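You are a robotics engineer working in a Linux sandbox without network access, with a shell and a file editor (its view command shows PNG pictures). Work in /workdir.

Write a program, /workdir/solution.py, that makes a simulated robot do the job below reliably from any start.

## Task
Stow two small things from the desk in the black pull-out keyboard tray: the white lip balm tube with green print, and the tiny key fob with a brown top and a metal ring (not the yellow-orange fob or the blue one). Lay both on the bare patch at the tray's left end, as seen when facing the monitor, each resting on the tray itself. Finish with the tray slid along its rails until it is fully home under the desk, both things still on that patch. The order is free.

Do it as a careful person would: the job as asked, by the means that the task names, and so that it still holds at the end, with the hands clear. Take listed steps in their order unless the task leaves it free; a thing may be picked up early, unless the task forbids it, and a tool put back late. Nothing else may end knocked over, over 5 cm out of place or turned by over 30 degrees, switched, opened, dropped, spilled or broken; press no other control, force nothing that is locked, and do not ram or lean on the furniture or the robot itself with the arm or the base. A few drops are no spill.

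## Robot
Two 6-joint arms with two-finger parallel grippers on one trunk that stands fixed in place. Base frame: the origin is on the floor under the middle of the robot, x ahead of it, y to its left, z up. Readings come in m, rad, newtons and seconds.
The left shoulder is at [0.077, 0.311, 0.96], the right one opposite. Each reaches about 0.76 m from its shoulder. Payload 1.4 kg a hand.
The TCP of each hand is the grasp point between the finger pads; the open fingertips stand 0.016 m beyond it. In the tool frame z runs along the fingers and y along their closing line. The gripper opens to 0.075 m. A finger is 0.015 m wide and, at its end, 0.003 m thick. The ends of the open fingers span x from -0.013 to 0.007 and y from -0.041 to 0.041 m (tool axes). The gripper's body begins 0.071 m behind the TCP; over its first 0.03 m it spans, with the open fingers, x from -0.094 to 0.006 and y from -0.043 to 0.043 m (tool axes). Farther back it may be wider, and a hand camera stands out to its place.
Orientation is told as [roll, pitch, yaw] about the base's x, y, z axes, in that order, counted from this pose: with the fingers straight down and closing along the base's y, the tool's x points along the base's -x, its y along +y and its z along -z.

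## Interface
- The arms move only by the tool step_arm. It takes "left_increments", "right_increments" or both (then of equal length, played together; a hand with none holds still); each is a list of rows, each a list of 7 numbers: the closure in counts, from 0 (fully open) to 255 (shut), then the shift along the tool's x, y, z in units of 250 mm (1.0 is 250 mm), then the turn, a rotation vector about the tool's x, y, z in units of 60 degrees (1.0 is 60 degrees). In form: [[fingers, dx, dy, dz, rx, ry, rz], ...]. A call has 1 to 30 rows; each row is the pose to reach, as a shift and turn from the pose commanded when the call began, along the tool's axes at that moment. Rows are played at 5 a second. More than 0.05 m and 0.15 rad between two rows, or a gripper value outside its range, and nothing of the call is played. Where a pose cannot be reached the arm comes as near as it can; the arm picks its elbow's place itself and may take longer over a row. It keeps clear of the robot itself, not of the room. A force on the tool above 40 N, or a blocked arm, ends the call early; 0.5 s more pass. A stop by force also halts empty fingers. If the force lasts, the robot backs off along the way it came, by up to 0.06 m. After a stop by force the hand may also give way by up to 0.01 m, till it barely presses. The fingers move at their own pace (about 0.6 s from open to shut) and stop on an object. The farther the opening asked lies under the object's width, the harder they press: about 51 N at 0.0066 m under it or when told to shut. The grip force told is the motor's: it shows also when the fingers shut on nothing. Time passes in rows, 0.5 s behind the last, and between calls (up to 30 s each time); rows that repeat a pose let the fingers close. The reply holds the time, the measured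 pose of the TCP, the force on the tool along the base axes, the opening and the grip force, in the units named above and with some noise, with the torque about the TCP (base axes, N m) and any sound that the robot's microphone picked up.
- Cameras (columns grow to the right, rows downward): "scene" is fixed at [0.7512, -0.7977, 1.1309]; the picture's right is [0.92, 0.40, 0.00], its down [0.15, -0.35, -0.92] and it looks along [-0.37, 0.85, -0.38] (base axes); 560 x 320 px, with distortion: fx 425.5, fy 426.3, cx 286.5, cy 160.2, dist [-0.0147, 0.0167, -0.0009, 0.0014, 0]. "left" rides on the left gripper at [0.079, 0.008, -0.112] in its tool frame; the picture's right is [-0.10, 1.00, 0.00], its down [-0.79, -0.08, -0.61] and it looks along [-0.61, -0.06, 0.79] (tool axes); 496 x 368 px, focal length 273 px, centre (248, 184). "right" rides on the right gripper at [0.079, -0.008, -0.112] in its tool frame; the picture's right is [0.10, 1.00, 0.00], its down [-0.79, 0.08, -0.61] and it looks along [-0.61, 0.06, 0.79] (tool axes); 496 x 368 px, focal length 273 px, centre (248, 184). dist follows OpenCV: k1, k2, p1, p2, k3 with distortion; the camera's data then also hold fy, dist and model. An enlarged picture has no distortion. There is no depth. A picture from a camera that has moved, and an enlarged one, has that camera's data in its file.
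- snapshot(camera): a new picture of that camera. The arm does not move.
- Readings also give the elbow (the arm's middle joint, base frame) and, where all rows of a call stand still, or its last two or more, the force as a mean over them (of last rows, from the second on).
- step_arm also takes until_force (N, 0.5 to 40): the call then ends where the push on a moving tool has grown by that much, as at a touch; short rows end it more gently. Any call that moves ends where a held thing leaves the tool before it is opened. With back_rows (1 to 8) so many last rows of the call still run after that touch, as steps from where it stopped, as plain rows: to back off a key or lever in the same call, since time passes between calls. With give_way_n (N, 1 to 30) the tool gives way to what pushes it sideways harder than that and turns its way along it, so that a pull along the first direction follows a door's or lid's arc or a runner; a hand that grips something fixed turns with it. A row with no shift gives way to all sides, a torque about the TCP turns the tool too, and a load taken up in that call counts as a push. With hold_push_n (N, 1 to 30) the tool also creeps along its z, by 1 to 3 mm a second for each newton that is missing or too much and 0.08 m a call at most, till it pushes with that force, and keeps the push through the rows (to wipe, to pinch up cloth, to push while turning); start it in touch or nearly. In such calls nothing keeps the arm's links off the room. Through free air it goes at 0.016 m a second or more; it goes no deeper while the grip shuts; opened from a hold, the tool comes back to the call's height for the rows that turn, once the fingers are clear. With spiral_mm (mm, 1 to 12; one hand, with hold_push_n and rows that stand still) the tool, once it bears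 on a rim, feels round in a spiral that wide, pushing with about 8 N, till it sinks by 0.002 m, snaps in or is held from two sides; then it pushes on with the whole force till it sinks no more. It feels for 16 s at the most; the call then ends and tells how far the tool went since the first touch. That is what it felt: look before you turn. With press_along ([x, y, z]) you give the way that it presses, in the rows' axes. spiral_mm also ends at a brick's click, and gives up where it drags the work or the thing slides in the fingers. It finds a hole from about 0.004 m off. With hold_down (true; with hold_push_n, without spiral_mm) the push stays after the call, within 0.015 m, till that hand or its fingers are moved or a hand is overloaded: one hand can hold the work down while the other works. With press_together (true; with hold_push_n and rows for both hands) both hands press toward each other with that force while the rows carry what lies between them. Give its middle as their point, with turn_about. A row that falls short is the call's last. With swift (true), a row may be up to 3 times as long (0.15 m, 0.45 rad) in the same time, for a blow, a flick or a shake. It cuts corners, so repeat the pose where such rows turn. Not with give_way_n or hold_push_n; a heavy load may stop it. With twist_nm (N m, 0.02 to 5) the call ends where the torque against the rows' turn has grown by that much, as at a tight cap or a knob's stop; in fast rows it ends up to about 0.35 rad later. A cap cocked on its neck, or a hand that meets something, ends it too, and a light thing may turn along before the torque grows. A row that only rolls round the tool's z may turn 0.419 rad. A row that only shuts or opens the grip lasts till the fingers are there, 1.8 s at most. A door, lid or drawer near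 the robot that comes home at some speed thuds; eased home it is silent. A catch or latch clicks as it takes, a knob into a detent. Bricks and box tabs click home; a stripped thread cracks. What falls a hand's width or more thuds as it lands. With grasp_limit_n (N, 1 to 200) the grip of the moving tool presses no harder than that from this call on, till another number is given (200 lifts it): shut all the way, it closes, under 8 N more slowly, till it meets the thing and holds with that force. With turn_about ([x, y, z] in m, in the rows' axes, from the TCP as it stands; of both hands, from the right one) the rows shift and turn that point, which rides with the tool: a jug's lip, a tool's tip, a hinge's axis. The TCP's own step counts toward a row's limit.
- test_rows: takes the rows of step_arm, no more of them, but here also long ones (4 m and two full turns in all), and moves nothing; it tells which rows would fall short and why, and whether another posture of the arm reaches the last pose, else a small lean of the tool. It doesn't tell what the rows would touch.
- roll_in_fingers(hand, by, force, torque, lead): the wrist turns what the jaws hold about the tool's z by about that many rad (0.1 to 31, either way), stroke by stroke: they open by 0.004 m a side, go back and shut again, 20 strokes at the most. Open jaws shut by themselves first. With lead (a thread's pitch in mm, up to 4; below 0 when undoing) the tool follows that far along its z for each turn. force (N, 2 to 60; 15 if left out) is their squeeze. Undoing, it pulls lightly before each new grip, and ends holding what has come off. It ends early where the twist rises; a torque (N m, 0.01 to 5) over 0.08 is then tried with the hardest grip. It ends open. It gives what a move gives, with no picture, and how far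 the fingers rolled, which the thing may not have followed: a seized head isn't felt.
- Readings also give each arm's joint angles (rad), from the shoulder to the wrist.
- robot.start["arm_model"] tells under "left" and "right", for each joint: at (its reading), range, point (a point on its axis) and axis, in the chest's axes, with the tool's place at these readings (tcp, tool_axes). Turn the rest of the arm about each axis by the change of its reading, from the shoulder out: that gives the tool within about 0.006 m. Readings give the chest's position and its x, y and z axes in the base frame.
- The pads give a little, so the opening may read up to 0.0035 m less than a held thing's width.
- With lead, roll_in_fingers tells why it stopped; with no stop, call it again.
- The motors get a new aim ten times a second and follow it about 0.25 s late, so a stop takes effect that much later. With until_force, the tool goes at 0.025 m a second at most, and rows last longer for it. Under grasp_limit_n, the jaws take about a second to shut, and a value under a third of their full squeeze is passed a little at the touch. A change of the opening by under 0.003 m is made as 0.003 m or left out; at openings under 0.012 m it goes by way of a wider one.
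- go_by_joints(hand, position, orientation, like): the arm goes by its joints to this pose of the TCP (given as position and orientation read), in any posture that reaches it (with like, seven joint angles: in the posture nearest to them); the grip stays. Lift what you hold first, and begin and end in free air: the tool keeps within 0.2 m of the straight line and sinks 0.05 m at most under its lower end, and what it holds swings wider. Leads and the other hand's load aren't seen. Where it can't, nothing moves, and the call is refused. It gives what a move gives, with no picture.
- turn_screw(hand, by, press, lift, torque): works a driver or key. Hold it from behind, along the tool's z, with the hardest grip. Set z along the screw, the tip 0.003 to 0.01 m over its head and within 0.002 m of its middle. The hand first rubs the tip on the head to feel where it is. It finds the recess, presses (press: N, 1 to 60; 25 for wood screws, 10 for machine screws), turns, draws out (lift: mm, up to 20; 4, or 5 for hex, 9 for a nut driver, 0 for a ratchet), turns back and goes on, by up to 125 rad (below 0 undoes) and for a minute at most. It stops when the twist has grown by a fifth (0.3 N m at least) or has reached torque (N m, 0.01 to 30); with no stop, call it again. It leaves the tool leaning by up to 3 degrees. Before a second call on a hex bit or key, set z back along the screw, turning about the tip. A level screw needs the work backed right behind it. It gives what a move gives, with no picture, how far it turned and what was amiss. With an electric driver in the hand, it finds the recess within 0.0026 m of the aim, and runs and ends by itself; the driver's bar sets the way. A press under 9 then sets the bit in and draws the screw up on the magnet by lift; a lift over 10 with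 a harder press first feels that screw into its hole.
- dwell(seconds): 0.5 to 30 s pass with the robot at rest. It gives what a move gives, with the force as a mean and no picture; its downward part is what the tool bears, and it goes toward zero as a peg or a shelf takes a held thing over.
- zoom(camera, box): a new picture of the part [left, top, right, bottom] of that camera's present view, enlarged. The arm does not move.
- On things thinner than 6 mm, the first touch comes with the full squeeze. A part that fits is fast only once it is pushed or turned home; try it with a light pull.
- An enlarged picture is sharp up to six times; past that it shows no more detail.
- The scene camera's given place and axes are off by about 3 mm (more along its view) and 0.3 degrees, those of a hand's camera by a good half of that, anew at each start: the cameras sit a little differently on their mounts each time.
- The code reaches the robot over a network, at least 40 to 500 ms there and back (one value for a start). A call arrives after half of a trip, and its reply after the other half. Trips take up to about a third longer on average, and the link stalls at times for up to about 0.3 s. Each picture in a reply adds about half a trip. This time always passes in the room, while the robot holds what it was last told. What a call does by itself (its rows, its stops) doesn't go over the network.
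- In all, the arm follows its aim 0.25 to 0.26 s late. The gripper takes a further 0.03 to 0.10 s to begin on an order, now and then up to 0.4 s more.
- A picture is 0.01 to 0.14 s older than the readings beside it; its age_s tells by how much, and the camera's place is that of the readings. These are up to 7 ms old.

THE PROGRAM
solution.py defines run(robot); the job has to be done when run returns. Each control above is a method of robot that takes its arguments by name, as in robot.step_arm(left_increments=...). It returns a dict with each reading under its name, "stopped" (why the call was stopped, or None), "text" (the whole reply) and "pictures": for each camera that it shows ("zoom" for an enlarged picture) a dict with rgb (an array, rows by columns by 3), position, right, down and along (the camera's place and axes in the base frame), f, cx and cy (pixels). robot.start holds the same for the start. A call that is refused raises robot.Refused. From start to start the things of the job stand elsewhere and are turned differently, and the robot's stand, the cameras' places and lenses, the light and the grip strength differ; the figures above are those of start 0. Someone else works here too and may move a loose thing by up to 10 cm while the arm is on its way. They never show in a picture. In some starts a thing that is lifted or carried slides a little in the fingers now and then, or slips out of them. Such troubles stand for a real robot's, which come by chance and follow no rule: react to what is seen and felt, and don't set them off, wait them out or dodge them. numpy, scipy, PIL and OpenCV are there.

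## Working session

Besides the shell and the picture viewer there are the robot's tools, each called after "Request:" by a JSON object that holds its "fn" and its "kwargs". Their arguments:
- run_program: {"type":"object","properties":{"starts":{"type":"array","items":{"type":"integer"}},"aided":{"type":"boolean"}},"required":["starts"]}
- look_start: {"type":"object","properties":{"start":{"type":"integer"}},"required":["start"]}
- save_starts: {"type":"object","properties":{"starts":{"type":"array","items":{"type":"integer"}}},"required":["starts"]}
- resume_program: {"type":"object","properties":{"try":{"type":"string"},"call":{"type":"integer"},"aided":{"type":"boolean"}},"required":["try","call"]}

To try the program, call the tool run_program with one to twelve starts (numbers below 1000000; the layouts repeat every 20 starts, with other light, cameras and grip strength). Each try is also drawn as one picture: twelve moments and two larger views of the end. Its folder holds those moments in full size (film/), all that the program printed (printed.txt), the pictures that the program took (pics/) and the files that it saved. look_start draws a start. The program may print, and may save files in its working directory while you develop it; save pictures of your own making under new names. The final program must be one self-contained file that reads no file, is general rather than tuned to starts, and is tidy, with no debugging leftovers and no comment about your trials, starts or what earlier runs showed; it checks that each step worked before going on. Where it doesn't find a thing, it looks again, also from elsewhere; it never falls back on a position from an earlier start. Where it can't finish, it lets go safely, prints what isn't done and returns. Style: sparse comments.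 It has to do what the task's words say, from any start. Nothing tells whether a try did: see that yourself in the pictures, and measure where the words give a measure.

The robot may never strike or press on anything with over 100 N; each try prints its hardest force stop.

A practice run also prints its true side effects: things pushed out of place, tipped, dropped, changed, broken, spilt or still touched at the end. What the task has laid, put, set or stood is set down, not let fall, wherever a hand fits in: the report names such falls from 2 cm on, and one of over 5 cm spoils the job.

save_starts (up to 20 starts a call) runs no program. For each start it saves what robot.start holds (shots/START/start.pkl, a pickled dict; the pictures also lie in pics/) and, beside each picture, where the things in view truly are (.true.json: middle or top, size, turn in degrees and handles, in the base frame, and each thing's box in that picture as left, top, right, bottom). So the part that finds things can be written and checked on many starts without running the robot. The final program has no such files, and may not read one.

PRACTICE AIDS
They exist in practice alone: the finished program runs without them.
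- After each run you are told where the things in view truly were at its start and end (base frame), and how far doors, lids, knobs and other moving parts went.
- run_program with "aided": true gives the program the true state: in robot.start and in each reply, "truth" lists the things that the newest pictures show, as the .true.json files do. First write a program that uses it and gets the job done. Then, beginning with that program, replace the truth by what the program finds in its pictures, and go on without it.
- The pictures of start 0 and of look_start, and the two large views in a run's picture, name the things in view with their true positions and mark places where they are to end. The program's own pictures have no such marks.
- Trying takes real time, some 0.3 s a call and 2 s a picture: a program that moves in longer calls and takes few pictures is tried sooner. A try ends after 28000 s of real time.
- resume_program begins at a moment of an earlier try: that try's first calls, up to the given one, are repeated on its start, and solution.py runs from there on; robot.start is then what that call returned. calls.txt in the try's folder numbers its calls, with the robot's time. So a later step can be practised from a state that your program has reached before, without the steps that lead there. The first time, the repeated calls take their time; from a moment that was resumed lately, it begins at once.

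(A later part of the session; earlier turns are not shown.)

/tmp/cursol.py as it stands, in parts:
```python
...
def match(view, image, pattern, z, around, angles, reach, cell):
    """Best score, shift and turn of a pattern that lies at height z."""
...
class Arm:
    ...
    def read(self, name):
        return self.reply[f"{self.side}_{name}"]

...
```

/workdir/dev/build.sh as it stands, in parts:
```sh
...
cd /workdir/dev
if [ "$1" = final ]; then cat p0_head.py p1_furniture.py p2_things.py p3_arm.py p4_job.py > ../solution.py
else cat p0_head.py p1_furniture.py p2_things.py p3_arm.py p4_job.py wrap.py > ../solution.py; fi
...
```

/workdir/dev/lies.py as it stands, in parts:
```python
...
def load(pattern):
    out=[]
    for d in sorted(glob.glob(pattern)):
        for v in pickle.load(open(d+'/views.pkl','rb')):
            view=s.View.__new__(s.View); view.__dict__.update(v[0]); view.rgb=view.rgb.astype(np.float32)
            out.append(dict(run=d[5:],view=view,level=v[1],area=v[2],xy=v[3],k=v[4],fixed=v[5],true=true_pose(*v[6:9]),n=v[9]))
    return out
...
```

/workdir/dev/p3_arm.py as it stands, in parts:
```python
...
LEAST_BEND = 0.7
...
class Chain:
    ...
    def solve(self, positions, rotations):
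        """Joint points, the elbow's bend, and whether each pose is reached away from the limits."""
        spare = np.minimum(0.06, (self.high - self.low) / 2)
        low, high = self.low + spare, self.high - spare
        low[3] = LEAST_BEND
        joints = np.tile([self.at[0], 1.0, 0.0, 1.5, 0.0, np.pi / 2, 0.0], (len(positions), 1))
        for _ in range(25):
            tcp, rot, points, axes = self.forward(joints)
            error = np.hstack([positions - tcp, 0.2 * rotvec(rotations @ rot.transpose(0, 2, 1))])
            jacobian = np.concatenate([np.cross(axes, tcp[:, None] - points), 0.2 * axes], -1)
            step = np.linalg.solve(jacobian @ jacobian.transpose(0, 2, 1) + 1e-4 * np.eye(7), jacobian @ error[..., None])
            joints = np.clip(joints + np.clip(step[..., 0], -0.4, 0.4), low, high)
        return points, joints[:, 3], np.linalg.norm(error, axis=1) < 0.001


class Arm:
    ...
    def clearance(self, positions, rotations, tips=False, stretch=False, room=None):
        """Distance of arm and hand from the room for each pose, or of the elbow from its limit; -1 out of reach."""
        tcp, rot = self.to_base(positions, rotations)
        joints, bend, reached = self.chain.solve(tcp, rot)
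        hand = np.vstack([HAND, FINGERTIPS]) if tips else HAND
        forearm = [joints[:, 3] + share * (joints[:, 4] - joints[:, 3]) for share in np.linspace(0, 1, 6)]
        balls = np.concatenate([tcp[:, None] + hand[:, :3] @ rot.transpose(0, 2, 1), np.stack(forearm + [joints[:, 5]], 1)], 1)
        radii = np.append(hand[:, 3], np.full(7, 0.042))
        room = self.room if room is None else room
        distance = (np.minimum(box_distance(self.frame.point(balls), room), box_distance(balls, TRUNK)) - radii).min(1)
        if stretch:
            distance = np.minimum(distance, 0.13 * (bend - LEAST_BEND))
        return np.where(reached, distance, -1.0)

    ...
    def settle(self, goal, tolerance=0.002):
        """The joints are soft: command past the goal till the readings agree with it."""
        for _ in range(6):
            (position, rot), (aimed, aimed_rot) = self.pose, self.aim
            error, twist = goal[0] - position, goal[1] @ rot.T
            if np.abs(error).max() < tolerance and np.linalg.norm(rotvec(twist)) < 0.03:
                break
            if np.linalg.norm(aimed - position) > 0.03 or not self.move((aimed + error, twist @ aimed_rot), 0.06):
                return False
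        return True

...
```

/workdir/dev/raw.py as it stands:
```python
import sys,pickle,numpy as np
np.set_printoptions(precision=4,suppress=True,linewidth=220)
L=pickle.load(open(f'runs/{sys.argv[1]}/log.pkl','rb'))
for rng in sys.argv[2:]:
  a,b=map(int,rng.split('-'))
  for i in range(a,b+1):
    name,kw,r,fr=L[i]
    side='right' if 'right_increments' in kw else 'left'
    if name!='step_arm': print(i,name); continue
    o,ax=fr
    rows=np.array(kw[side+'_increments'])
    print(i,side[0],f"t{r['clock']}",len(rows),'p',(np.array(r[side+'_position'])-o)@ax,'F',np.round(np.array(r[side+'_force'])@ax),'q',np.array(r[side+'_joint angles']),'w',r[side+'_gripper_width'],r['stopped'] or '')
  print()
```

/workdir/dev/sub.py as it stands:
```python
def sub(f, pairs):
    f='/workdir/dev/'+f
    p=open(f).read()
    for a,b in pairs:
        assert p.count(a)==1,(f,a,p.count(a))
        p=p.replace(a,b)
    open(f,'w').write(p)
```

View /workdir/runs/019_start109/film.png

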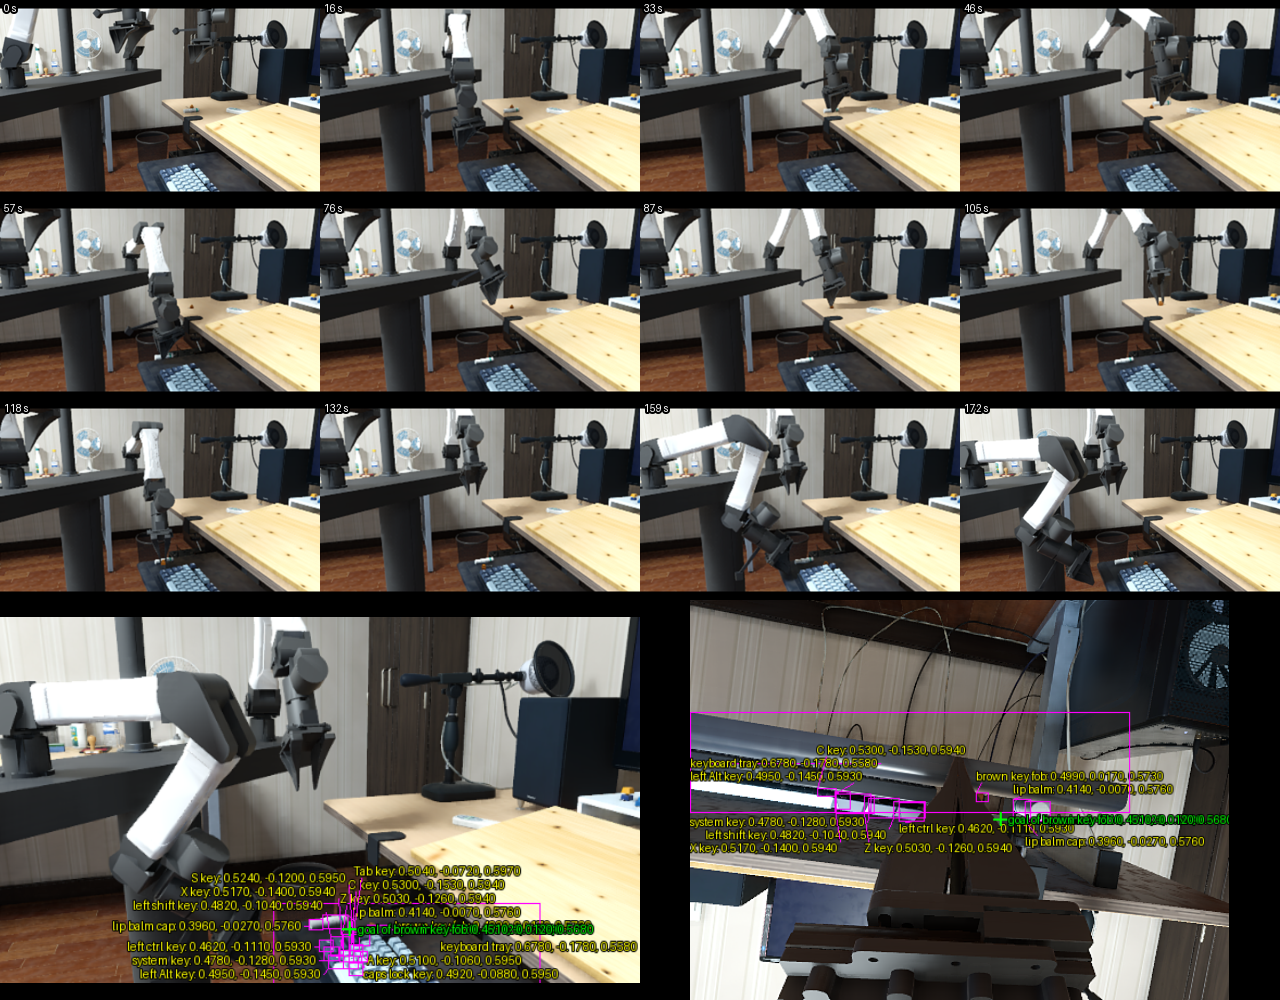

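```bash
cd /workdir; python dev/raw.py 019_start109 128-137; python - <<'E'
import pickle
L=pickle.load(open('runs/019_start109/log.pkl','rb'))
for i in (132,134,137): print(L[i][2]['text'][:700]); print('--')
print(L[0][2]['arm_model']['right'])
E
grep -h "settle(\[ 0.*(90,[456]" runs/01[239]_*/trace.txt | cut -c1-150
```

```text
128 r t161.3 1 p [ 0.0554 -0.106   0.5665] F [-1. -4. 10.] q [ 0.394  1.349  0.     2.117 -1.093  1.292 -0.29 ] w 0.0 
129 r t162.4 2 p [ 0.0541 -0.1094  0.5675] F [ 0.  0. -6.] q [ 0.394  1.34   0.     2.129 -1.084  1.292 -0.29 ] w 0.0 
130 r t163.6 3 p [ 0.0526 -0.1114  0.5934] F [ 0. -0. -4.] q [ 0.394  1.23   0.     2.21  -1.044  1.292 -0.29 ] w 0.0 
131 r t165.8 4 p [ 0.069  -0.1633  0.5948] F [0. 2. 0.] q [ 0.225  1.337  0.     2.368 -1.389  1.131 -0.377] w 0.0 
132 r t167.6 6 p [ 0.0657 -0.1687  0.5523] F [1. 1. 2.] q [ 0.225  1.497  0.     2.241 -1.396  1.129 -0.377] w 0.0 
133 r t168.5 1 p [ 0.0656 -0.1686  0.5491] F [3. 1. 3.] q [ 0.225  1.51   0.     2.231 -1.398  1.127 -0.377] w 0.0 
134 r t169.3 1 p [ 0.0653 -0.1693  0.5486] F [1. 2. 0.] q [ 0.225  1.513  0.     2.231 -1.4    1.129 -0.379] w 0.0 
135 r t170.2 1 p [ 0.0653 -0.1692  0.5485] F [ 2.  2. -1.] q [ 0.223  1.513  0.     2.229 -1.4    1.129 -0.377] w 0.0 
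136 r t171.1 1 p [ 0.0661 -0.1684  0.5486] F [3. 2. 2.] q [ 0.223  1.513  0.     2.229 -1.401  1.129 -0.382] w 0.0 
137 r t171.9 1 p [ 0.0661 -0.1682  0.5487] F [2. 4. 3.] q [ 0.223  1.515  0.     2.227 -1.403  1.127 -0.382] w 0.0 

clock: 167.6
left_position: [0.3241, 0.0675, 0.8086]
left_orientation: [-0.005, -0.421, -0.78]
left_force: [1.5, -1.5, -1.9]
left_moment: [-0.05, 0.0, -0.01]
left_gripper_width: 0.0321
left_finger_force: 0.1
left_joint angles: [0.714, 0.319, 0.0, 2.203, 0.199, 1.538, -0.061]
left_elbow: [0.138, 0.233, 1.2109]
right_position: [0.3711, -0.1711, 0.5523]
right_orientation: [0.021, -0.887, 0.78]
right_force: [1.4, 0.4, 1.8]
right_moment: [-0.04, 0.26, -0.04]
right_gripper_width: 0.0
right_finger_force: 10.9
right_joint angles: [0.225, 1.497, 0.0, 2.241, -1.396, 1.129, -0.377]
right_elbow: [0.336, -0.237, 0.979]
right joints allow a turn about the tool's z of: [2.443, -0.698]
chest position: [0.0,
--
clock: 169.3
left_position: [0.3241, 0.0676, 0.8086]
left_orientation: [-0.005, -0.421, -0.78]
left_force: [1.1, -1.3, -1.8]
left_moment: [-0.05, -0.01, -0.02]
left_gripper_width: 0.0321
left_finger_force: 0.1
left_joint angles: [0.714, 0.319, 0.0, 2.203, 0.201, 1.538, -0.061]
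left_elbow: [0.138, 0.233, 1.2109]
right_position: [0.3704, -0.1712, 0.5486]
right_orientation: [0.021, -0.887, 0.782]
right_force: [2.1, 0.1, 0.0]
right_moment: [-0.1, 0.49, 0.02]
right_gripper_width: 0.0
right_finger_force: 11.0
right_joint angles: [0.225, 1.513, 0.0, 2.231, -1.4, 1.129, -0.379]
right_elbow: [0.336, -0.2371, 0.9749]
right joints allow a turn about the tool's z of: [2.443, -0.349]
chest position: [0.0
--
clock: 171.9
left_position: [0.3241, 0.0676, 0.8086]
left_orientation: [-0.005, -0.421, -0.78]
left_force: [1.2, -1.5, -0.9]
left_moment: [-0.03, 0.04, -0.06]
left_gripper_width: 0.0321
left_finger_force: 0.0
left_joint angles: [0.714, 0.319, 0.0, 2.203, 0.201, 1.538, -0.061]
left_elbow: [0.138, 0.233, 1.2109]
right_position: [0.3717, -0.171, 0.5487]
right_orientation: [0.014, -0.892, 0.789]
right_force: [4.2, 1.4, 2.7]
right_moment: [-0.24, 1.05, -0.08]
right_gripper_width: 0.0
right_finger_force: 10.6
right_joint angles: [0.223, 1.515, 0.0, 2.227, -1.403, 1.127, -0.382]
right_elbow: [0.3372, -0.2368, 0.9751]
right joints allow a turn about the tool's z of: [2.443, 0.0]
chest position: [0.0
--
{'at': [0.79604, 0.35046, 0.0, 1.4467, 1.35804, 1.57499, 0.7929], 'range': [[-2.58309, 3.01942], [-1.53589, 2.05949], [0.0, 0.0], [0.03491, 3.05433], [-1.53589, 1.53589], [0.03491, 3.10669], [-2.05949, 2.05949]], 'point': [[0.06, -0.3, -0.0409], [0.074, -0.2857, 0.0], [0.074, -0.2857, 0.0], [0.1374, -0.2209, 0.248], [0.3138, -0.0407, 0.2514], [0.3408, -0.0132, 0.1769], [0.3129, -0.0419, 0.1421]], 'axis': [[0.0, 0.0, 1.0], [-0.7145, 0.6996, 0.0], [0.0, 0.0, 0.0], [-0.7145, 0.6996, 0.0], [-0.7145, 0.6996, 0.0], [-0.6995, -0.7145, 0.0137], [-0.0066, -0.0127, -0.9999]], 'slides': [False, False, False, False, False, False, False], 'tcp': [0.2681, -0.0437, 0.0114], 'tool_axes':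 [[-1.0, -0.003, 0.0066], [-0.0031, 0.9999, -0.0127], [-0.0066, -0.0127, -0.9999]]}
[107 t179.6] settle([ 0.025 -0.098  0.613](90,45,-0), 0.003) -> True @[ 0.025  -0.0998  0.614 ](90,45,0) d[ 0.  2. -1.] F[ 0. -1.  4.] w0.0
[125 t202.3] settle([ 0.04   -0.153   0.5712](90,48,-0)) -> True @[ 0.0398 -0.1535  0.5712](90,48,0) d[-2. -1. -3.] F[0. 0. 2.] w0.0
[122 t169.1] settle([ 0.2   -0.153  0.574](90,56,0)) -> True @[ 0.2001 -0.1532  0.5732](90,56,0) d[-1. -1. -2.] F[-1.  0.  1.] w0.0
[125 t182.7] settle([ 0.025 -0.098  0.613](90,45,-0), 0.003) -> True @[ 0.0264 -0.0989  0.6142](90,45,0) d[-1.  1. -1.] F[0. 0. 3.] w0.0
[145 t204.2] settle([ 0.08   -0.153   0.5645](90,48,-0)) -> True @[ 0.0799 -0.1528  0.5643](90,48,-0) d[-1.  0. -2.] F[ 0. -0.  4.] w0.0
[178 t270.2] settle([ 0.08   -0.0158  0.5685](90,66,-0)) -> True @[ 0.0797 -0.016   0.5697](90,66,0) d[2. 3. 6.] F[-0.  0. -2.] w0.0
[97 t173.0] settle([ 0.025 -0.098  0.613](90,45,-0), 0.003) -> True @[ 0.025  -0.0988  0.6153](90,45,0) d[ 0.  1. -2.] F[ 1. -0.  3.] w0.0
[115 t197.0] settle([ 0.06   -0.153   0.5682](90,40,0)) -> True @[ 0.0601 -0.1528  0.5702](90,40,-0) d[-0. -0. -2.] F[-0. -1.  3.] w0.0
[91 t125.3] settle([ 0.025 -0.098  0.613](90,45,-0), 0.003) -> True @[ 0.027  -0.0981  0.6158](90,45,0) d[-2.  0. -3.] F[ 1. -0.  3.] w0.0
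[110 t143.8] settle([ 0.08   -0.153   0.5674](90,48,-0)) -> True @[ 0.0801 -0.1529  0.5672](90,48,0) d[-1. -1. -2.] F[-1.  1.  2.] w0.0
[99 t141.1] settle([ 0.025 -0.098  0.613](90,45,-0), 0.003) -> True @[ 0.0253 -0.096   0.6121](90,45,-0) d[-2. -1. -3.] F[-2. -2.  2.] w0.0
[116 t157.8] settle([ 0.06   -0.153   0.5711](90,52,0)) -> True @[ 0.0599 -0.1531  0.571 ](90,52,0) d[-1. -1. -2.] F[-1.  1.  2.] w0.0
[131 t192.6] settle([ 0.025 -0.098  0.613](90,45,-0), 0.003) -> True @[ 0.0253 -0.0985  0.6121](90,45,0) d[-1.  1. -3.] F[ 1. -0.  1.] w0.0
[148 t209.4] settle([ 0.06   -0.153   0.5708](90,52,0)) -> True @[ 0.06   -0.1528  0.5704](90,52,-0) d[-0. -1. -2.] F[0. 0. 3.] w0.0
[183 t275.0] settle([ 0.06   -0.0226  0.5748](90,66,-0)) -> True @[ 0.0595 -0.0223  0.5756](90,66,0) d[3. 5. 6.] F[ 0.  1. -1.] w0.0
[116 t158.6] settle([ 0.025 -0.098  0.613](90,45,-0), 0.003) -> True @[ 0.0264 -0.0976  0.6155](89,45,-0) d[-1. -0. -3.] F[-0. -3.  5.] w0.0
[137 t178.1] settle([ 0.02   -0.153   0.5627](90,52,0)) -> True @[ 0.0203 -0.1522  0.5645](90,52,-0) d[-0. -1. -2.] F[-1.  1.  2.] w0.0
[408 t502.1] settle([ 0.025 -0.098  0.613](90,45,-0), 0.003) -> True @[ 0.0244 -0.0959  0.614 ](90,45,-0) d[-0. -5. -4.] F[-1. -1.  0.] w0.0
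[429 t521.8] settle([ 0.02   -0.153   0.5628](90,52,0)) -> True @[ 0.0194 -0.152   0.563 ](90,52,-0) d[ 1. -6. -4.] F[-0.  0.  2.] w0.0
[445 t557.7] settle([ 0.025 -0.098  0.613](90,45,-0), 0.003) -> True @[ 0.0241 -0.0985  0.6123](91,45,0) d[-0. -8. -5.] F[1. 1. 2.] w0.0
[465 t576.5] settle([ 0.02   -0.153   0.5625](90,52,0)) -> True @[ 0.0197 -0.1512  0.5628](90,52,0) d[ 1. -8. -5.] F[-0.  1.  0.] w0.0
[498 t637.5] settle([ 0.02   -0.0006  0.5665](90,67,0)) -> True @[ 0.0199 -0.001   0.5663](91,68,0) d[3. 0. 5.] F[-1.  1. -1.] w0.0
[140 t195.6] settle([ 0.025 -0.098  0.613](90,45,-0), 0.003) -> True @[ 0.0264 -0.0993  0.6133](90,45,0) d[-1.  1. -0.] F[-0. -0.  3.] w0.0011
[160 t217.5] settle([ 0.14  -0.153  0.565](90,64,-0)) -> True @[ 0.1415 -0.1521  0.5655](90,64,0) d[-4.  0. -2.] F[ 1. -0.  2.] w0.0
[101 t156.3] settle([ 0.025 -0.098  0.613](90,45,-0), 0.003) -> True @[ 0.0263 -0.0989  0.6156](89,45,0) d[-1.  1. -3.] F[ 0. -1.  2.] w0.0
[120 t179.2] settle([ 0.04   -0.153   0.5641](90,52,0)) -> True @[ 0.0409 -0.1527  0.5651](90,52,-0) d[-1. -0. -1.] F[-0.  0.  2.] w0.0
[129 t208.2] settle([ 0.025 -0.098  0.613](90,45,-0), 0.003) -> True @[ 0.0273 -0.0985  0.6148](89,45,-0) d[-2.  1. -2.] F[-1. -2.  4.] w0.0
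[149 t231.7] settle([ 0.04   -0.153   0.5641](90,52,0)) -> True @[ 0.0394 -0.1535  0.5637](90,52,-0) d[-0. -0. -2.] F[-1.  0.  3.] w0.0
[104 t133.9] settle([ 0.025 -0.098  0.613](90,45,-0), 0.003) -> True @[ 0.0256 -0.0977  0.613 ](90,45,0) d[-2. -1. -3.] F[0. 0. 2.] w0.0002
[123 t151.2] settle([ 0.02  -0.153  0.567](90,52,0)) -> True @[ 0.0196 -0.1528  0.5668](90,52,-0) d[ 1. -3. -1.] F[0. 2. 1.] w0.0002
[130 t196.0] settle([ 0.2    -0.153   0.5688](90,56,0)) -> True @[ 0.2003 -0.1532  0.5702](90,56,-0) d[-0.  0. -1.] F[1. 0. 3.] w0.0
[167 t263.7] settle([ 0.2    -0.153   0.5692](90,56,0)) -> True @[ 0.2004 -0.1527  0.5707](90,56,0) d[-0. -0. -1.] F[-0. -1.  2.] w0.0
[110 t186.9] settle([ 0.025 -0.098  0.613](90,45,-0), 0.003) -> True @[ 0.0258 -0.0991  0.6146](89,45,0) d[-1.  1. -2.] F[-1. -2.  3.] w0.0003
[131 t210.1] settle([ 0.02   -0.153   0.5618](90,56,0)) -> True @[ 0.0194 -0.1526  0.5619](90,56,-0) d[-0. -1. -3.] F[1. 0. 4.] w0.0003
[103 t154.0] settle([ 0.025 -0.098  0.613](90,45,-0), 0.003) -> True @[ 0.0261 -0.0984  0.6142](90,45,-0) d[-1.  0. -1.] F[2. 0. 5.] w0.0
[125 t177.3] settle([ 0.16   -0.153   0.5585](90,60,-0)) -> True @[ 0.1597 -0.1531  0.5587](90,60,-1) d[-2. -1. -2.] F[-0. -0.  3.] w0.0
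[108 t168.0] settle([ 0.025 -0.098  0.613](90,45,-0), 0.003) -> True @[ 0.0254 -0.1001  0.6153](90,45,0) d[-0.  2. -2.] F[ 0. -1.  3.] w0.0003
[132 t195.1] settle([ 0.04   -0.153   0.5526](90,52,0)) -> True @[ 0.0395 -0.153   0.5527](90,52,0) d[-2. -1. -2.] F[1. 0. 2.] w0.0003
[95 t123.6] settle([ 0.025 -0.098  0.613](90,45,-0), 0.003) -> True @[ 0.0262 -0.0989  0.6153](89,45,-0) d[-1.  1. -2.] F[-1. -1.  4.] w0.0
[116 t142.3] settle([ 0.08   -0.153   0.5575](90,56,0)) -> True @[ 0.0811 -0.1535  0.5585](89,55,-1) d[-1.  0. -1.] F[-0.  1.  3.] w0.0
[108 t172.6] settle([ 0.025 -0.098  0.613](90,45,-0), 0.003) -> True @[ 0.0254 -0.0998  0.6149](90,45,-0) d[-0.  2. -2.] F[ 0. -0.  4.] w0.0
[131 t201.0] settle([ 0.02   -0.153   0.5528](90,52,0)) -> True @[ 0.02   -0.152   0.5546](90,52,-0) d[ 0. -1. -2.] F[0. 0. 3.] w0.0
[99 t163.1] settle([ 0.025 -0.098  0.613](90,45,-0), 0.003) -> True @[ 0.0263 -0.0999  0.6148](89,45,0) d[-1.  2. -2.] F[1. 0. 4.] w0.0
[120 t187.6] settle([ 0.04   -0.153   0.5624](90,56,0)) -> True @[ 0.0391 -0.1542  0.562 ](90,56,0) d[-0.  0. -3.] F[-1.  1.  2.] w0.0
[130 t221.6] settle([ 0.025 -0.098  0.613](90,45,-0), 0.003) -> True @[ 0.0266 -0.0983  0.6156](90,45,0) d[-2.  0. -3.] F[ 1. -1.  4.] w0.0
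[151 t246.1] settle([ 0.04   -0.153   0.5622](90,56,0)) -> True @[ 0.0404 -0.1517  0.5632](90,56,0) d[-3. -3. -4.] F[-1.  1.  2.] w0.0
[85 t150.4] settle([ 0.025 -0.098  0.613](90,45,-0), 0.003) -> True @[ 0.0266 -0.099   0.6154](89,45,-0) d[-2.  1. -2.] F[-0. -1.  5.] w0.0
[105 t172.6] settle([ 0.04   -0.153   0.5625](90,52,0)) -> True @[ 0.0404 -0.1526  0.5641](90,52,0) d[-0. -0. -2.] F[-0.  1.  3.] w0.0
[116 t206.7] settle([ 0.025 -0.098  0.613](90,45,-0), 0.003) -> True @[ 0.0255 -0.0988  0.6119](90,45,-0) d[-2.  1. -2.] F[ 0. -2.  4.] w0.0
[135 t228.5] settle([ 0.04   -0.153   0.5626](90,52,0)) -> True @[ 0.0403 -0.1523  0.5644](90,52,0) d[-0. -1. -2.] F[-0.  1.  3.] w0.0
[105 t137.2] settle([ 0.025 -0.098  0.613](90,45,-0), 0.003) -> True @[ 0.0254 -0.0977  0.6119](90,45,-0) d[-1. -0. -3.] F[-1. -1.  4.] w0.0
[124 t155.1] settle([ 0.06   -0.153   0.5653](90,64,-0)) -> True @[ 0.0587 -0.1532  0.5638](90,64,-0) d[-1. -2. -0.] F[ 1. -1.  3.] w0.0
[101 t153.7] settle([ 0.025 -0.098  0.613](90,45,-0), 0.003) -> True @[ 0.0264 -0.1006  0.6145](89,45,-0) d[-1.  3. -1.] F[ 2. -3.  4.] w0.0007
[120 t174.4] settle([ 0.04  -0.153  0.566](90,56,0)) -> True @[ 0.0406 -0.1518  0.5674](89,56,-0) d[-1. -1. -1.] F[0. 1. 3.] w0.0007
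[153 t241.5] settle([ 0.04   -0.0124  0.57  ](90,68,0)) -> True @[ 0.0388 -0.0139  0.5704](89,68,-1) d[4. 4. 6.] F[ 0.  2. -5.] w0.0007
[129 t194.2] settle([ 0.2    -0.153   0.5681](90,60,-0)) -> True @[ 0.2017 -0.1531  0.5698](90,59,1) d[-2.  0. -2.] F[-1.  0.  3.] w0.001
[109 t149.9] settle([ 0.025 -0.098  0.613](90,45,-0), 0.003) -> True @[ 0.0268 -0.0993  0.6158](89,45,-0) d[-2.  1. -3.] F[-0. -2.  4.] w0.0001
[130 t169.4] settle([ 0.04   -0.153   0.5615](90,56,0)) -> True @[ 0.0398 -0.1526  0.5623](90,56,0) d[-1. -2. -3.] F[-1.  0.  2.] w0.0001
[97 t158.7] settle([ 0.025 -0.098  0.613](90,45,-0), 0.003) -> True @[ 0.0256 -0.0986  0.6146](90,45,-0) d[-1.  1. -2.] F[ 1. -1.  3.] w0.0
[118 t182.8] settle([ 0.16  -0.153  0.558](90,64,-0)) -> True @[ 0.1618 -0.1526  0.5596](90,63,0) d[-2. -0. -2.] F[ 0. -0.  3.] w0.0
[100 t143.9] settle([ 0.025 -0.098  0.613](90,45,-0), 0.003) -> True @[ 0.025  -0.0989  0.6158](90,45,-0) d[-0.  1. -3.] F[-1. -1.  4.] w0.0
[124 t167.6] settle([ 0.06   -0.153   0.5552](90,64,-0)) -> True @[ 0.0591 -0.1544  0.5544](91,64,1) d[ 1.  1. -1.] F[-1.  1.  0.] w0.0
[94 t131.8] settle([ 0.025 -0.098  0.613](90,45,-0), 0.003) -> True @[ 0.0256 -0.0991  0.6149](90,45,0) d[-1.  1. -2.] F[1. 0. 5.] w0.0
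[116 t153.2] settle([ 0.08   -0.153   0.5575](90,48,-0)) -> True @[ 0.0805 -0.1532  0.5581](90,48,0) d[-2. -1. -3.] F[-0.  0.  2.] w0.0
[102 t133.0] settle([ 0.025 -0.098  0.613](90,45,-0), 0.003) -> True @[ 0.0264 -0.098   0.6157](90,45,-0) d[-1.  0. -3.] F[-0. -1.  5.] w0.0
[126 t154.3] settle([ 0.02   -0.153   0.5526](90,52,0)) -> True @[ 0.0188 -0.1546  0.5517](90,52,-0) d[ 1. -0. -2.] F[3. 1. 4.] w0.0
[98 t183.9] settle([ 0.025 -0.098  0.613](90,45,-0), 0.003) -> True @[ 0.0269 -0.0999  0.6128](90,45,-0) d[-2.  2.  0.] F[-1. -0.  4.] w0.0
[118 t212.8] settle([ 0.14   -0.153   0.5648](90,64,-0)) -> True @[ 0.1409 -0.1535  0.565 ](91,64,1) d[-4.  1. -2.] F[ 2. -1.  2.] w0.0
[107 t143.4] settle([ 0.025 -0.098  0.613](90,45,-0), 0.003) -> True @[ 0.0265 -0.1003  0.6154](89,45,-1) d[-2.  2. -2.] F[ 1. -0.  3.] w0.0
[137 t171.9] settle([ 0.04  -0.153  0.547](90,52,0)) -> False @[ 0.0381 -0.1558  0.5432](89,51,-1) d[14. 20. 19.] F[2. 4. 3.] w0.0
```

```bash
cd /workdir; cat > /tmp/q.py <<'E'
import pickle,glob,numpy as np
np.set_printoptions(precision=2,suppress=True,linewidth=200)
for run in sorted(glob.glob('runs/01[239]_*')):
    try: L=pickle.load(open(run+'/log.pkl','rb'))
    except Exception: continue
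    out=run[5:]
    for side in('left','right'):
        rng=np.array(L[0][2]['arm_model'][side]['range'])
        q=np.array([r[side+'_joint angles'] for _,_,r,_ in L if side+'_joint angles' in r])
        m=np.array([r[side+'_moment'] for _,_,r,_ in L if side+'_joint angles' in r])
        sp=np.minimum(q-rng[:,0],rng[:,1]-q)[:,[0,1,3,4,5,6]]
        out+=f" {side[0]} {sp.min(0)} q5 {q[:,4].min():.2f} {q[:,4].max():.2f} M{np.linalg.norm(m,axis=1).max():.1f}"
    print(out)
E
python /tmp/q.py; cat dev/plans.py; cat dev/lib.py
```

```text
012_start11 l [2.15 0.59 0.74 0.44 1.27 0.44] q5 0.23 1.09 M0.2 r [2.17 0.14 0.61 0.13 1.18 1.28] q5 -1.40 1.38 M0.2
012_start12 l [1.96 0.6  0.58 0.08 1.29 0.21] q5 0.23 1.46 M0.2 r [2.18 0.21 0.38 0.01 0.68 1.18] q5 -1.52 1.32 M0.4
012_start13 l [1.97 0.56 0.75 0.1  1.23 0.34] q5 -0.06 1.44 M0.1 r [2.18 0.1  0.57 0.03 0.94 1.41] q5 -1.50 1.31 M0.4
012_start15 l [2.08 0.54 0.8  0.36 1.12 0.07] q5 0.20 1.17 M0.2 r [2.18 0.12 0.6  0.07 0.99 1.41] q5 -1.47 1.31 M0.2
012_start18 l [2.08 0.56 0.71 0.3  1.19 0.33] q5 0.11 1.24 M0.2 r [2.18 0.09 0.57 0.03 0.92 1.36] q5 -1.51 1.32 M0.4
012_start31 l [2.12 0.49 0.74 0.2  1.28 0.37] q5 0.22 1.34 M0.2 r [2.18 0.14 0.48 0.1  1.02 1.31] q5 -1.44 1.40 M0.4
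012_start36 l [2.09 0.38 0.56 0.25 1.26 0.17] q5 0.09 1.28 M0.2 r [2.17 0.13 0.5  0.13 1.11 1.28] q5 -1.41 1.32 M0.5
012_start8 l [1.99 0.51 0.83 0.25 1.19 0.08] q5 0.06 1.28 M0.2 r [2.14 0.18 0.41 0.07 0.53 1.17] q5 -1.46 1.32 M0.2
013_start40 l [2.03 0.48 0.48 0.37 1.22 0.28] q5 -0.27 1.16 M0.4 r [2.18 0.06 0.57 0.06 0.81 1.29] q5 -1.48 1.32 M0.3
013_start41 l [2.2  0.57 0.86 0.43 1.22 0.47] q5 -0.06 1.11 M0.2 r [2.18 0.14 0.65 0.13 1.15 1.28] q5 -1.41 1.35 M0.3
013_start42 l [1.95 0.6  0.59 0.1  1.29 0.08] q5 0.03 1.43 M0.2 r [2.18 0.13 0.39 0.03 0.68 1.14] q5 -1.50 1.35 M0.2
013_start43 l [2.18 0.55 0.85 0.32 0.99 0.43] q5 -0.11 1.22 M0.2 r [2.18 0.11 0.68 0.09 1.01 1.47] q5 -1.45 1.32 M0.4
013_start44 l [2.   0.56 0.86 0.3  1.21 0.26] q5 0.12 1.24 M0.2 r [2.16 0.05 0.39 0.06 0.59 1.15] q5 -1.48 1.32 M0.3
013_start45 l [2.09 0.52 0.9  0.28 1.11 0.34] q5 -0.23 1.26 M0.2 r [ 2.18 -0.01  0.69  0.07  0.83  1.33] q5 -1.46 1.41 M0.3
013_start46 l [2.11 0.53 0.84 0.29 1.19 0.39] q5 0.23 1.25 M0.2 r [2.18 0.14 0.58 0.11 0.9  1.53] q5 -1.42 1.41 M0.3
013_start47 l [2.17 0.57 0.85 0.19 1.17 0.24] q5 0.03 1.35 M0.2 r [ 2.18 -0.02  0.68  0.17  1.07  1.34] q5 -1.36 1.37 M0.6
013_start56 l [2.08 0.55 0.85 0.24 1.25 0.24] q5 0.20 1.30 M0.3 r [2.18 0.11 0.54 0.11 0.95 1.46] q5 -1.42 1.32 M0.3
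013_start76 l [2.09 0.59 0.89 0.21 1.32 0.24] q5 0.26 1.32 M0.1 r [2.18 0.13 0.52 0.18 1.07 1.28] q5 -1.35 1.32 M0.4
019_start100 l [1.99 0.5  0.49 0.21 1.22 0.15] q5 -0.26 1.32 M0.5 r [2.18 0.08 0.71 0.12 0.61 1.36] q5 -1.41 1.37 M0.3
019_start101 l [2.18 0.59 0.88 0.1  1.22 0.43] q5 0.07 1.43 M0.2 r [2.18 0.14 0.68 0.14 0.99 1.46] q5 -1.40 1.32 M0.5
019_start102 l [1.98 0.57 0.57 0.12 1.29 0.24] q5 0.01 1.42 M0.2 r [2.16 0.1  0.36 0.06 0.6  1.13] q5 -1.48 1.34 M0.3
019_start103 l [2.18 0.55 0.87 0.3  1.05 0.25] q5 -0.12 1.23 M0.2 r [2.18 0.12 0.71 0.1  0.98 1.33] q5 -1.41 1.44 M0.4
019_start104 l [2.   0.53 0.84 0.19 1.18 0.25] q5 0.14 1.35 M0.1 r [2.08 0.02 0.41 0.09 0.5  1.06] q5 -1.45 1.32 M0.3
019_start105 l [2.09 0.56 0.91 0.38 1.15 0.16] q5 0.06 1.15 M0.2 r [2.18 0.06 0.69 0.09 0.67 1.44] q5 -1.44 1.34 M0.4
019_start106 l [2.08 0.54 0.84 0.25 1.2  0.32] q5 0.23 1.29 M0.2 r [2.17 0.01 0.57 0.07 0.92 1.34] q5 -1.47 1.41 M0.2
019_start107 l [2.2  0.57 0.87 0.26 1.24 0.46] q5 0.00 1.27 M0.2 r [2.18 0.05 0.7  0.15 1.11 1.45] q5 -1.39 1.32 M0.4
019_start108 l [2.02 0.58 0.91 0.23 1.2  0.1 ] q5 0.06 1.31 M0.2 r [2.09 0.17 0.42 0.11 0.5  1.09] q5 -1.43 1.32 M0.3
019_start109 l [2.13 0.64 0.83 0.32 1.21 0.37] q5 -0.25 1.22 M0.2 r [2.18 0.54 0.67 0.13 1.09 1.27] q5 -1.40 1.36 M1.1
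exec(open('/workdir/dev/lib.py').read())
import time
def ang(rot):
    h, p, r = Rotation.from_matrix(rot @ FINGERS_DOWN).as_euler("ZYX", degrees=True)
    return f"({h:.0f},{-p:.0f},{-r:.0f})"
def bend(arm,pose):
    tcp,rot=arm.to_base(pose[0][None],pose[1][None]); return arm.chain.solve(tcp,rot)[1][0]
for n in map(int,sys.argv[1:]) if sys.argv[1:] else range(20):
    j=Job(Fake(n)); f=trueframe(n); j.left.frame=j.right.frame=f
    th={}
    for c in ('scene','left','right'): th.update(geo.things(n,c))
    balm,fob=j.things
    k=th['brown key fob']; a=np.radians(k['yaw']-45)
    c=f.point(k['centre'])-spin(a)@[0.010,-0.011,0]
    sf=Sighting(c[0],c[1],a,DESK_TOP,1); sb=Sighting(-0.168,0.137,np.pi/2,DESK_TOP,1)
    j.seen={fob:sf,balm:sb}
    line=f'{n} base {f.point(j.left.chain.points[0])[:2].round(2)} '
    for t,s in ((balm,sb),(fob,sf)):
        t0=time.time()
        g=j.plan_grasp(t,s); held=g[1].T@spin(s.angle); t1=time.time()
        p=j.plan_place(t,held,(t.FOOT-[0,0,PINCH_HEIGHT])@held.T); t2=time.time()
        if p is None: line+=' NO PLACE'; continue
        ax=p[1]@held
        j.seen[t]=Sighting(*p[0][:2],np.arctan2(ax[1,0],ax[0,0]),TRAY_TOP,1); j.laid.append(t)
        cl=min(j.left.clearance(p[0]+np.outer([0,.04,.07,.1,.17],UP),np.tile(p[1],(5,1,1))))
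        j.left.command=j.left.to_base(np.append(g[0][:2],CARRY_HEIGHT),g[1])
        e=j.left.near((-0.015,DESK_FRONT+0.03,CARRY_HEIGHT+0.012),p[1]); way=j.left.route(e,LOW_OVER_DESK)
        line+=f'| {g[0][:2].round(2)}{ang(g[1])} c{j.left.clearance(g[0][None],g[1][None])[0]:.3f} -> {p[0][:2].round(3)}{ang(p[1])} b{bend(j.left,p):.2f} tilt{np.degrees(np.arccos(ax[2,2])):.0f} yaw{np.degrees(bearing(ax)):.0f} c{cl:.3f} g{gaps(j.seen[t].place(t.FOOT),j.neighbour(t,True)):.3f} m{patch_margin(j.seen[t].place(t.FOOT)):.3f} w{len(way) if way else None} {t2-t0:.1f}s'
    spot=j.right.near((0.025, TRAY_FRONT + 0.02, TRAY_TOP + 0.045), tool(90, 45))
    j.right.room=np.vstack([DESK,CLUTTER])
    pp=j.plan_push()
    e=pp(0.13,TRAY_TOP); far=j.right.clearance((e[0]+[0,.05,.025])[None],e[1][None])[0]
    print(line,'| feel',spot and ang(spot[1]),'push',pp(-0.15,TRAY_TOP)[0][0].round(2),ang(pp(-0.15,TRAY_TOP)[1]),ang(e[1]),f'b{bend(j.right,e):.2f} far{far:.3f}')
import sys; sys.path.insert(0,'/workdir/dev')
import glob
for _f in sorted(glob.glob('/workdir/dev/p[0-4]_*.py')): exec(compile(open(_f).read(),_f,'exec'))
import geo
np.set_printoptions(precision=4,suppress=True,linewidth=160)
class Fake:
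    class Refused(Exception): pass
    def __init__(s,n): s.start=geo.load(n)
def trueframe(n):
    O=geo.origin(n); return BASE.shifted(O[0],O[1],-np.pi/4)
```

```bash
cd /workdir; python dev/plans.py > /tmp/plans_old.txt 2>&1
cat > /tmp/q2.py <<'E'
import pickle,glob,numpy as np,re
for run in sorted(glob.glob('runs/01[239]_*')):
    L=pickle.load(open(run+'/log.pkl','rb')); T=open(run+'/trace.txt').read().split('\n')
    idx=[i for i,(_,_,r,_) in enumerate(L) if 'left_joint angles' in r and (r['left_joint angles'][4]>1.36 or abs(r['left_joint angles'][6])>1.9)]
    if idx:
        ph=[]
        for i in idx:
            l=next(l for l in T if re.match(r'\[(\d+) ',l) and int(re.match(r'\[(\d+) ',l)[1])>=i)
            q=L[i][2]['left_joint angles']
            ph.append(f"{i}:{l.split('] ')[1][:9]}:{q[4]:.2f}/{q[6]:.2f}")
        print(run[5:],ph[:8],len(ph))
E
python /tmp/q2.py; sed 's/.*| feel/feel/' /tmp/plans_old.txt
```

```text
012_start12 ['0:travel([ :1.46/0.47', '1:travel([ :1.46/0.47', '8:travel([-:1.43/1.52', '54:travel([-:1.42/1.52'] 4
012_start13 ['2:travel([-:1.44/0.43'] 1
012_start15 ['2:travel([-:0.72/1.90', '4:set_openi:0.72/1.90', '55:travel([-:0.82/1.99', '57:settle([-:0.86/1.98', '58:settle([-:0.84/1.98', '59:touch_dow:0.83/1.98', '60:touch_dow:0.82/1.98', '61:touch_dow:0.81/1.98'] 19
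012_start8 ['4:travel([-:0.66/1.98', '6:set_openi:0.66/1.98'] 2
013_start42 ['7:travel([-:1.42/1.52', '52:travel([-:1.41/1.52', '134:travel([-:1.43/1.51', '135:travel([-:1.43/1.51', '136:travel([-:0.86/1.98', '140:travel([-:0.85/1.98'] 6
019_start100 ['4:travel([-:0.48/1.91', '6:set_openi:0.48/1.91'] 2
019_start101 ['0:travel([ :1.43/0.42', '1:travel([ :1.43/0.42'] 2
019_start102 ['5:travel([-:1.41/1.52', '51:travel([-:1.42/1.53'] 2
019_start105 ['4:travel([-:0.42/1.90', '6:set_openi:0.43/1.90'] 2
019_start108 ['2:travel([-:0.65/1.96', '4:set_openi:0.65/1.96', '47:travel([-:0.67/1.90'] 3
feel (90,45,-0) push 0.06 (90,64,-0) (90,84,-0) b0.96 far-0.015
feel (90,45,-0) push 0.04 (90,56,0) (90,81,0) b0.89 far-1.000
feel (100,45,-0) push 0.2 (90,60,-0) (90,87,-0) b1.02 far-0.010
feel (90,45,-0) push 0.04 (90,56,0) (90,81,0) b0.89 far-1.000
feel (90,45,-0) push 0.14 (90,64,-0) (90,84,-0) b1.14 far-0.015
feel (90,45,-0) push 0.06 (90,64,-0) (90,84,-0) b0.96 far-0.015
feel (90,45,-0) push 0.08 (90,48,-0) (90,87,-0) b1.00 far-0.010
feel (90,45,-0) push 0.04 (90,56,0) (90,81,0) b0.89 far-1.000
feel (90,45,-0) push 0.14 (90,64,-0) (90,84,-0) b1.14 far-0.015
feel (90,45,-0) push 0.04 (90,48,-0) (90,84,-0) b0.96 far-1.000
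feel (90,45,-0) push 0.12 (90,56,0) (90,84,-0) b1.10 far-0.015
feel (90,45,-0) push 0.04 (90,48,-0) (90,84,-0) b0.96 far-1.000
feel (100,45,-0) push 0.2 (90,60,-0) (90,87,-0) b1.02 far-0.010
feel (90,45,-0) push 0.1 (90,64,-0) (90,84,-0) b1.00 far-0.015
feel (90,45,-0) push 0.06 (90,64,-0) (90,84,-0) b0.96 far-0.015
feel (90,45,-0) push 0.08 (90,48,-0) (90,87,-0) b1.00 far-0.010
feel (90,45,-0) push 0.04 (90,56,0) (90,81,0) b0.89 far-1.000
feel (90,45,-0) push 0.06 (90,64,-0) (90,84,-0) b0.96 far-0.015
feel (90,45,-0) push 0.08 (90,48,-0) (90,87,-0) b1.00 far-0.010
feel (90,45,-0) push 0.14 (90,64,-0) (90,84,-0) b1.14 far-0.015
```

```bash
cd /workdir/dev; cat > /tmp/e.py <<'E'
from sub import sub
sub('p3_arm.py',[
('''        """Joint points, the elbow's bend, and whether each pose is reached away from the limits."""''',
 '''        """Joint points, the play left in elbow and wrist (rad), and whether each pose is reached."""'''),
('''        return points, joints[:, 3], np.linalg.norm(error, axis=1) < 0.001''',
 '''        play = np.minimum(joints[:, 3] - LEAST_BEND, joints[:, 4] - self.low[4])
        return points, play, np.linalg.norm(error, axis=1) < 0.001'''),
('''or of the elbow from its limit; -1''','''or of the joints from their limits; -1'''),
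('joints, bend, reached = self','joints, play, reached = self'),
('0.13 * (bend - LEAST_BEND)','0.13 * play'),
('''        for _ in range(6):
            (position, rot), (aimed, aimed_rot) = self.pose, self.aim
            error, twist = goal[0] - position, goal[1] @ rot.T
''','''        for step in range(6):
            (position, rot), (aimed, aimed_rot) = self.pose, self.aim
            error = goal[0] - position
            twist = goal[1] @ rot.T if step < 2 else np.eye(3)  # a wrist at its stop isn't forced
'''),
])
E
PYTHONPATH=. python /tmp/e.py; cd ..; sed -i 's/^def bend(arm,pose):/def bend(arm,pose):/' dev/plans.py; python dev/plans.py > /tmp/plans_new.txt 2>&1; paste <(sed 's/.*| feel/feel/' /tmp/plans_old.txt) <(sed 's/.*| feel/feel/' /tmp/plans_new.txt); diff <(sed 's/ b[0-9.]* / /g; s/ [0-9.]*s *|/|/g;s/| feel.*//' /tmp/plans_old.txt) <(sed 's/ b[0-9.]* / /g; s/ [0-9.]*s *|/|/g;s/| feel.*//' /tmp/plans_new.txt) | wc -l
```

```text
feel (90,45,-0) push 0.06 (90,64,-0) (90,84,-0) b0.96 far-0.015	feel (90,45,-0) push 0.06 (90,64,-0) (90,84,-0) b0.26 far-0.015
feel (90,45,-0) push 0.04 (90,56,0) (90,81,0) b0.89 far-1.000	feel (90,45,-0) push 0.04 (90,56,0) (90,81,0) b0.19 far-1.000
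feel (100,45,-0) push 0.2 (90,60,-0) (90,87,-0) b1.02 far-0.010	feel (100,45,-0) push 0.2 (90,64,-0) (90,84,-0) b0.24 far-0.015
feel (90,45,-0) push 0.04 (90,56,0) (90,81,0) b0.89 far-1.000	feel (90,45,-0) push 0.04 (90,56,0) (90,81,0) b0.19 far-1.000
feel (90,45,-0) push 0.14 (90,64,-0) (90,84,-0) b1.14 far-0.015	feel (90,45,-0) push 0.14 (90,60,-0) (90,84,-0) b0.21 far-0.015
feel (90,45,-0) push 0.06 (90,64,-0) (90,84,-0) b0.96 far-0.015	feel (90,45,-0) push 0.06 (90,64,-0) (90,84,-0) b0.26 far-0.015
feel (90,45,-0) push 0.08 (90,48,-0) (90,87,-0) b1.00 far-0.010	feel (90,45,-0) push 0.1 (90,60,-0) (90,84,-0) b0.29 far-0.015
feel (90,45,-0) push 0.04 (90,56,0) (90,81,0) b0.89 far-1.000	feel (90,45,-0) push 0.04 (90,56,0) (90,81,0) b0.19 far-1.000
feel (90,45,-0) push 0.14 (90,64,-0) (90,84,-0) b1.14 far-0.015	feel (90,45,-0) push 0.16 (90,64,-0) (90,84,-0) b0.27 far-0.015
feel (90,45,-0) push 0.04 (90,48,-0) (90,84,-0) b0.96 far-1.000	feel (90,45,-0) push 0.04 (90,48,-0) (90,84,-0) b0.26 far-1.000
feel (90,45,-0) push 0.12 (90,56,0) (90,84,-0) b1.10 far-0.015	feel (90,45,-0) push 0.14 (90,56,0) (90,84,-0) b0.26 far-0.015
feel (90,45,-0) push 0.04 (90,48,-0) (90,84,-0) b0.96 far-1.000	feel (90,45,-0) push 0.04 (90,48,-0) (90,84,-0) b0.26 far-1.000
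feel (100,45,-0) push 0.2 (90,60,-0) (90,87,-0) b1.02 far-0.010	feel (100,45,-0) push 0.2 (90,64,-0) (90,84,-0) b0.24 far-0.015
feel (90,45,-0) push 0.1 (90,64,-0) (90,84,-0) b1.00 far-0.015	feel (90,45,-0) push 0.1 (90,60,-0) (90,84,-0) b0.29 far-0.015
feel (90,45,-0) push 0.06 (90,64,-0) (90,84,-0) b0.96 far-0.015	feel (90,45,-0) push 0.06 (90,64,-0) (90,84,-0) b0.26 far-0.015
feel (90,45,-0) push 0.08 (90,48,-0) (90,87,-0) b1.00 far-0.010	feel (90,45,-0) push 0.1 (90,60,-0) (90,84,-0) b0.29 far-0.015
feel (90,45,-0) push 0.04 (90,56,0) (90,81,0) b0.89 far-1.000	feel (90,45,-0) push 0.04 (90,56,0) (90,81,0) b0.19 far-1.000
feel (90,45,-0) push 0.06 (90,64,-0) (90,84,-0) b0.96 far-0.015	feel (90,45,-0) push 0.06 (90,64,-0) (90,84,-0) b0.26 far-0.015
feel (90,45,-0) push 0.08 (90,48,-0) (90,87,-0) b1.00 far-0.010	feel (90,45,-0) push 0.1 (90,60,-0) (90,84,-0) b0.29 far-0.015
feel (90,45,-0) push 0.14 (90,64,-0) (90,84,-0) b1.14 far-0.015	feel (90,45,-0) push 0.16 (90,64,-0) (90,84,-0) b0.27 far-0.015
0
```

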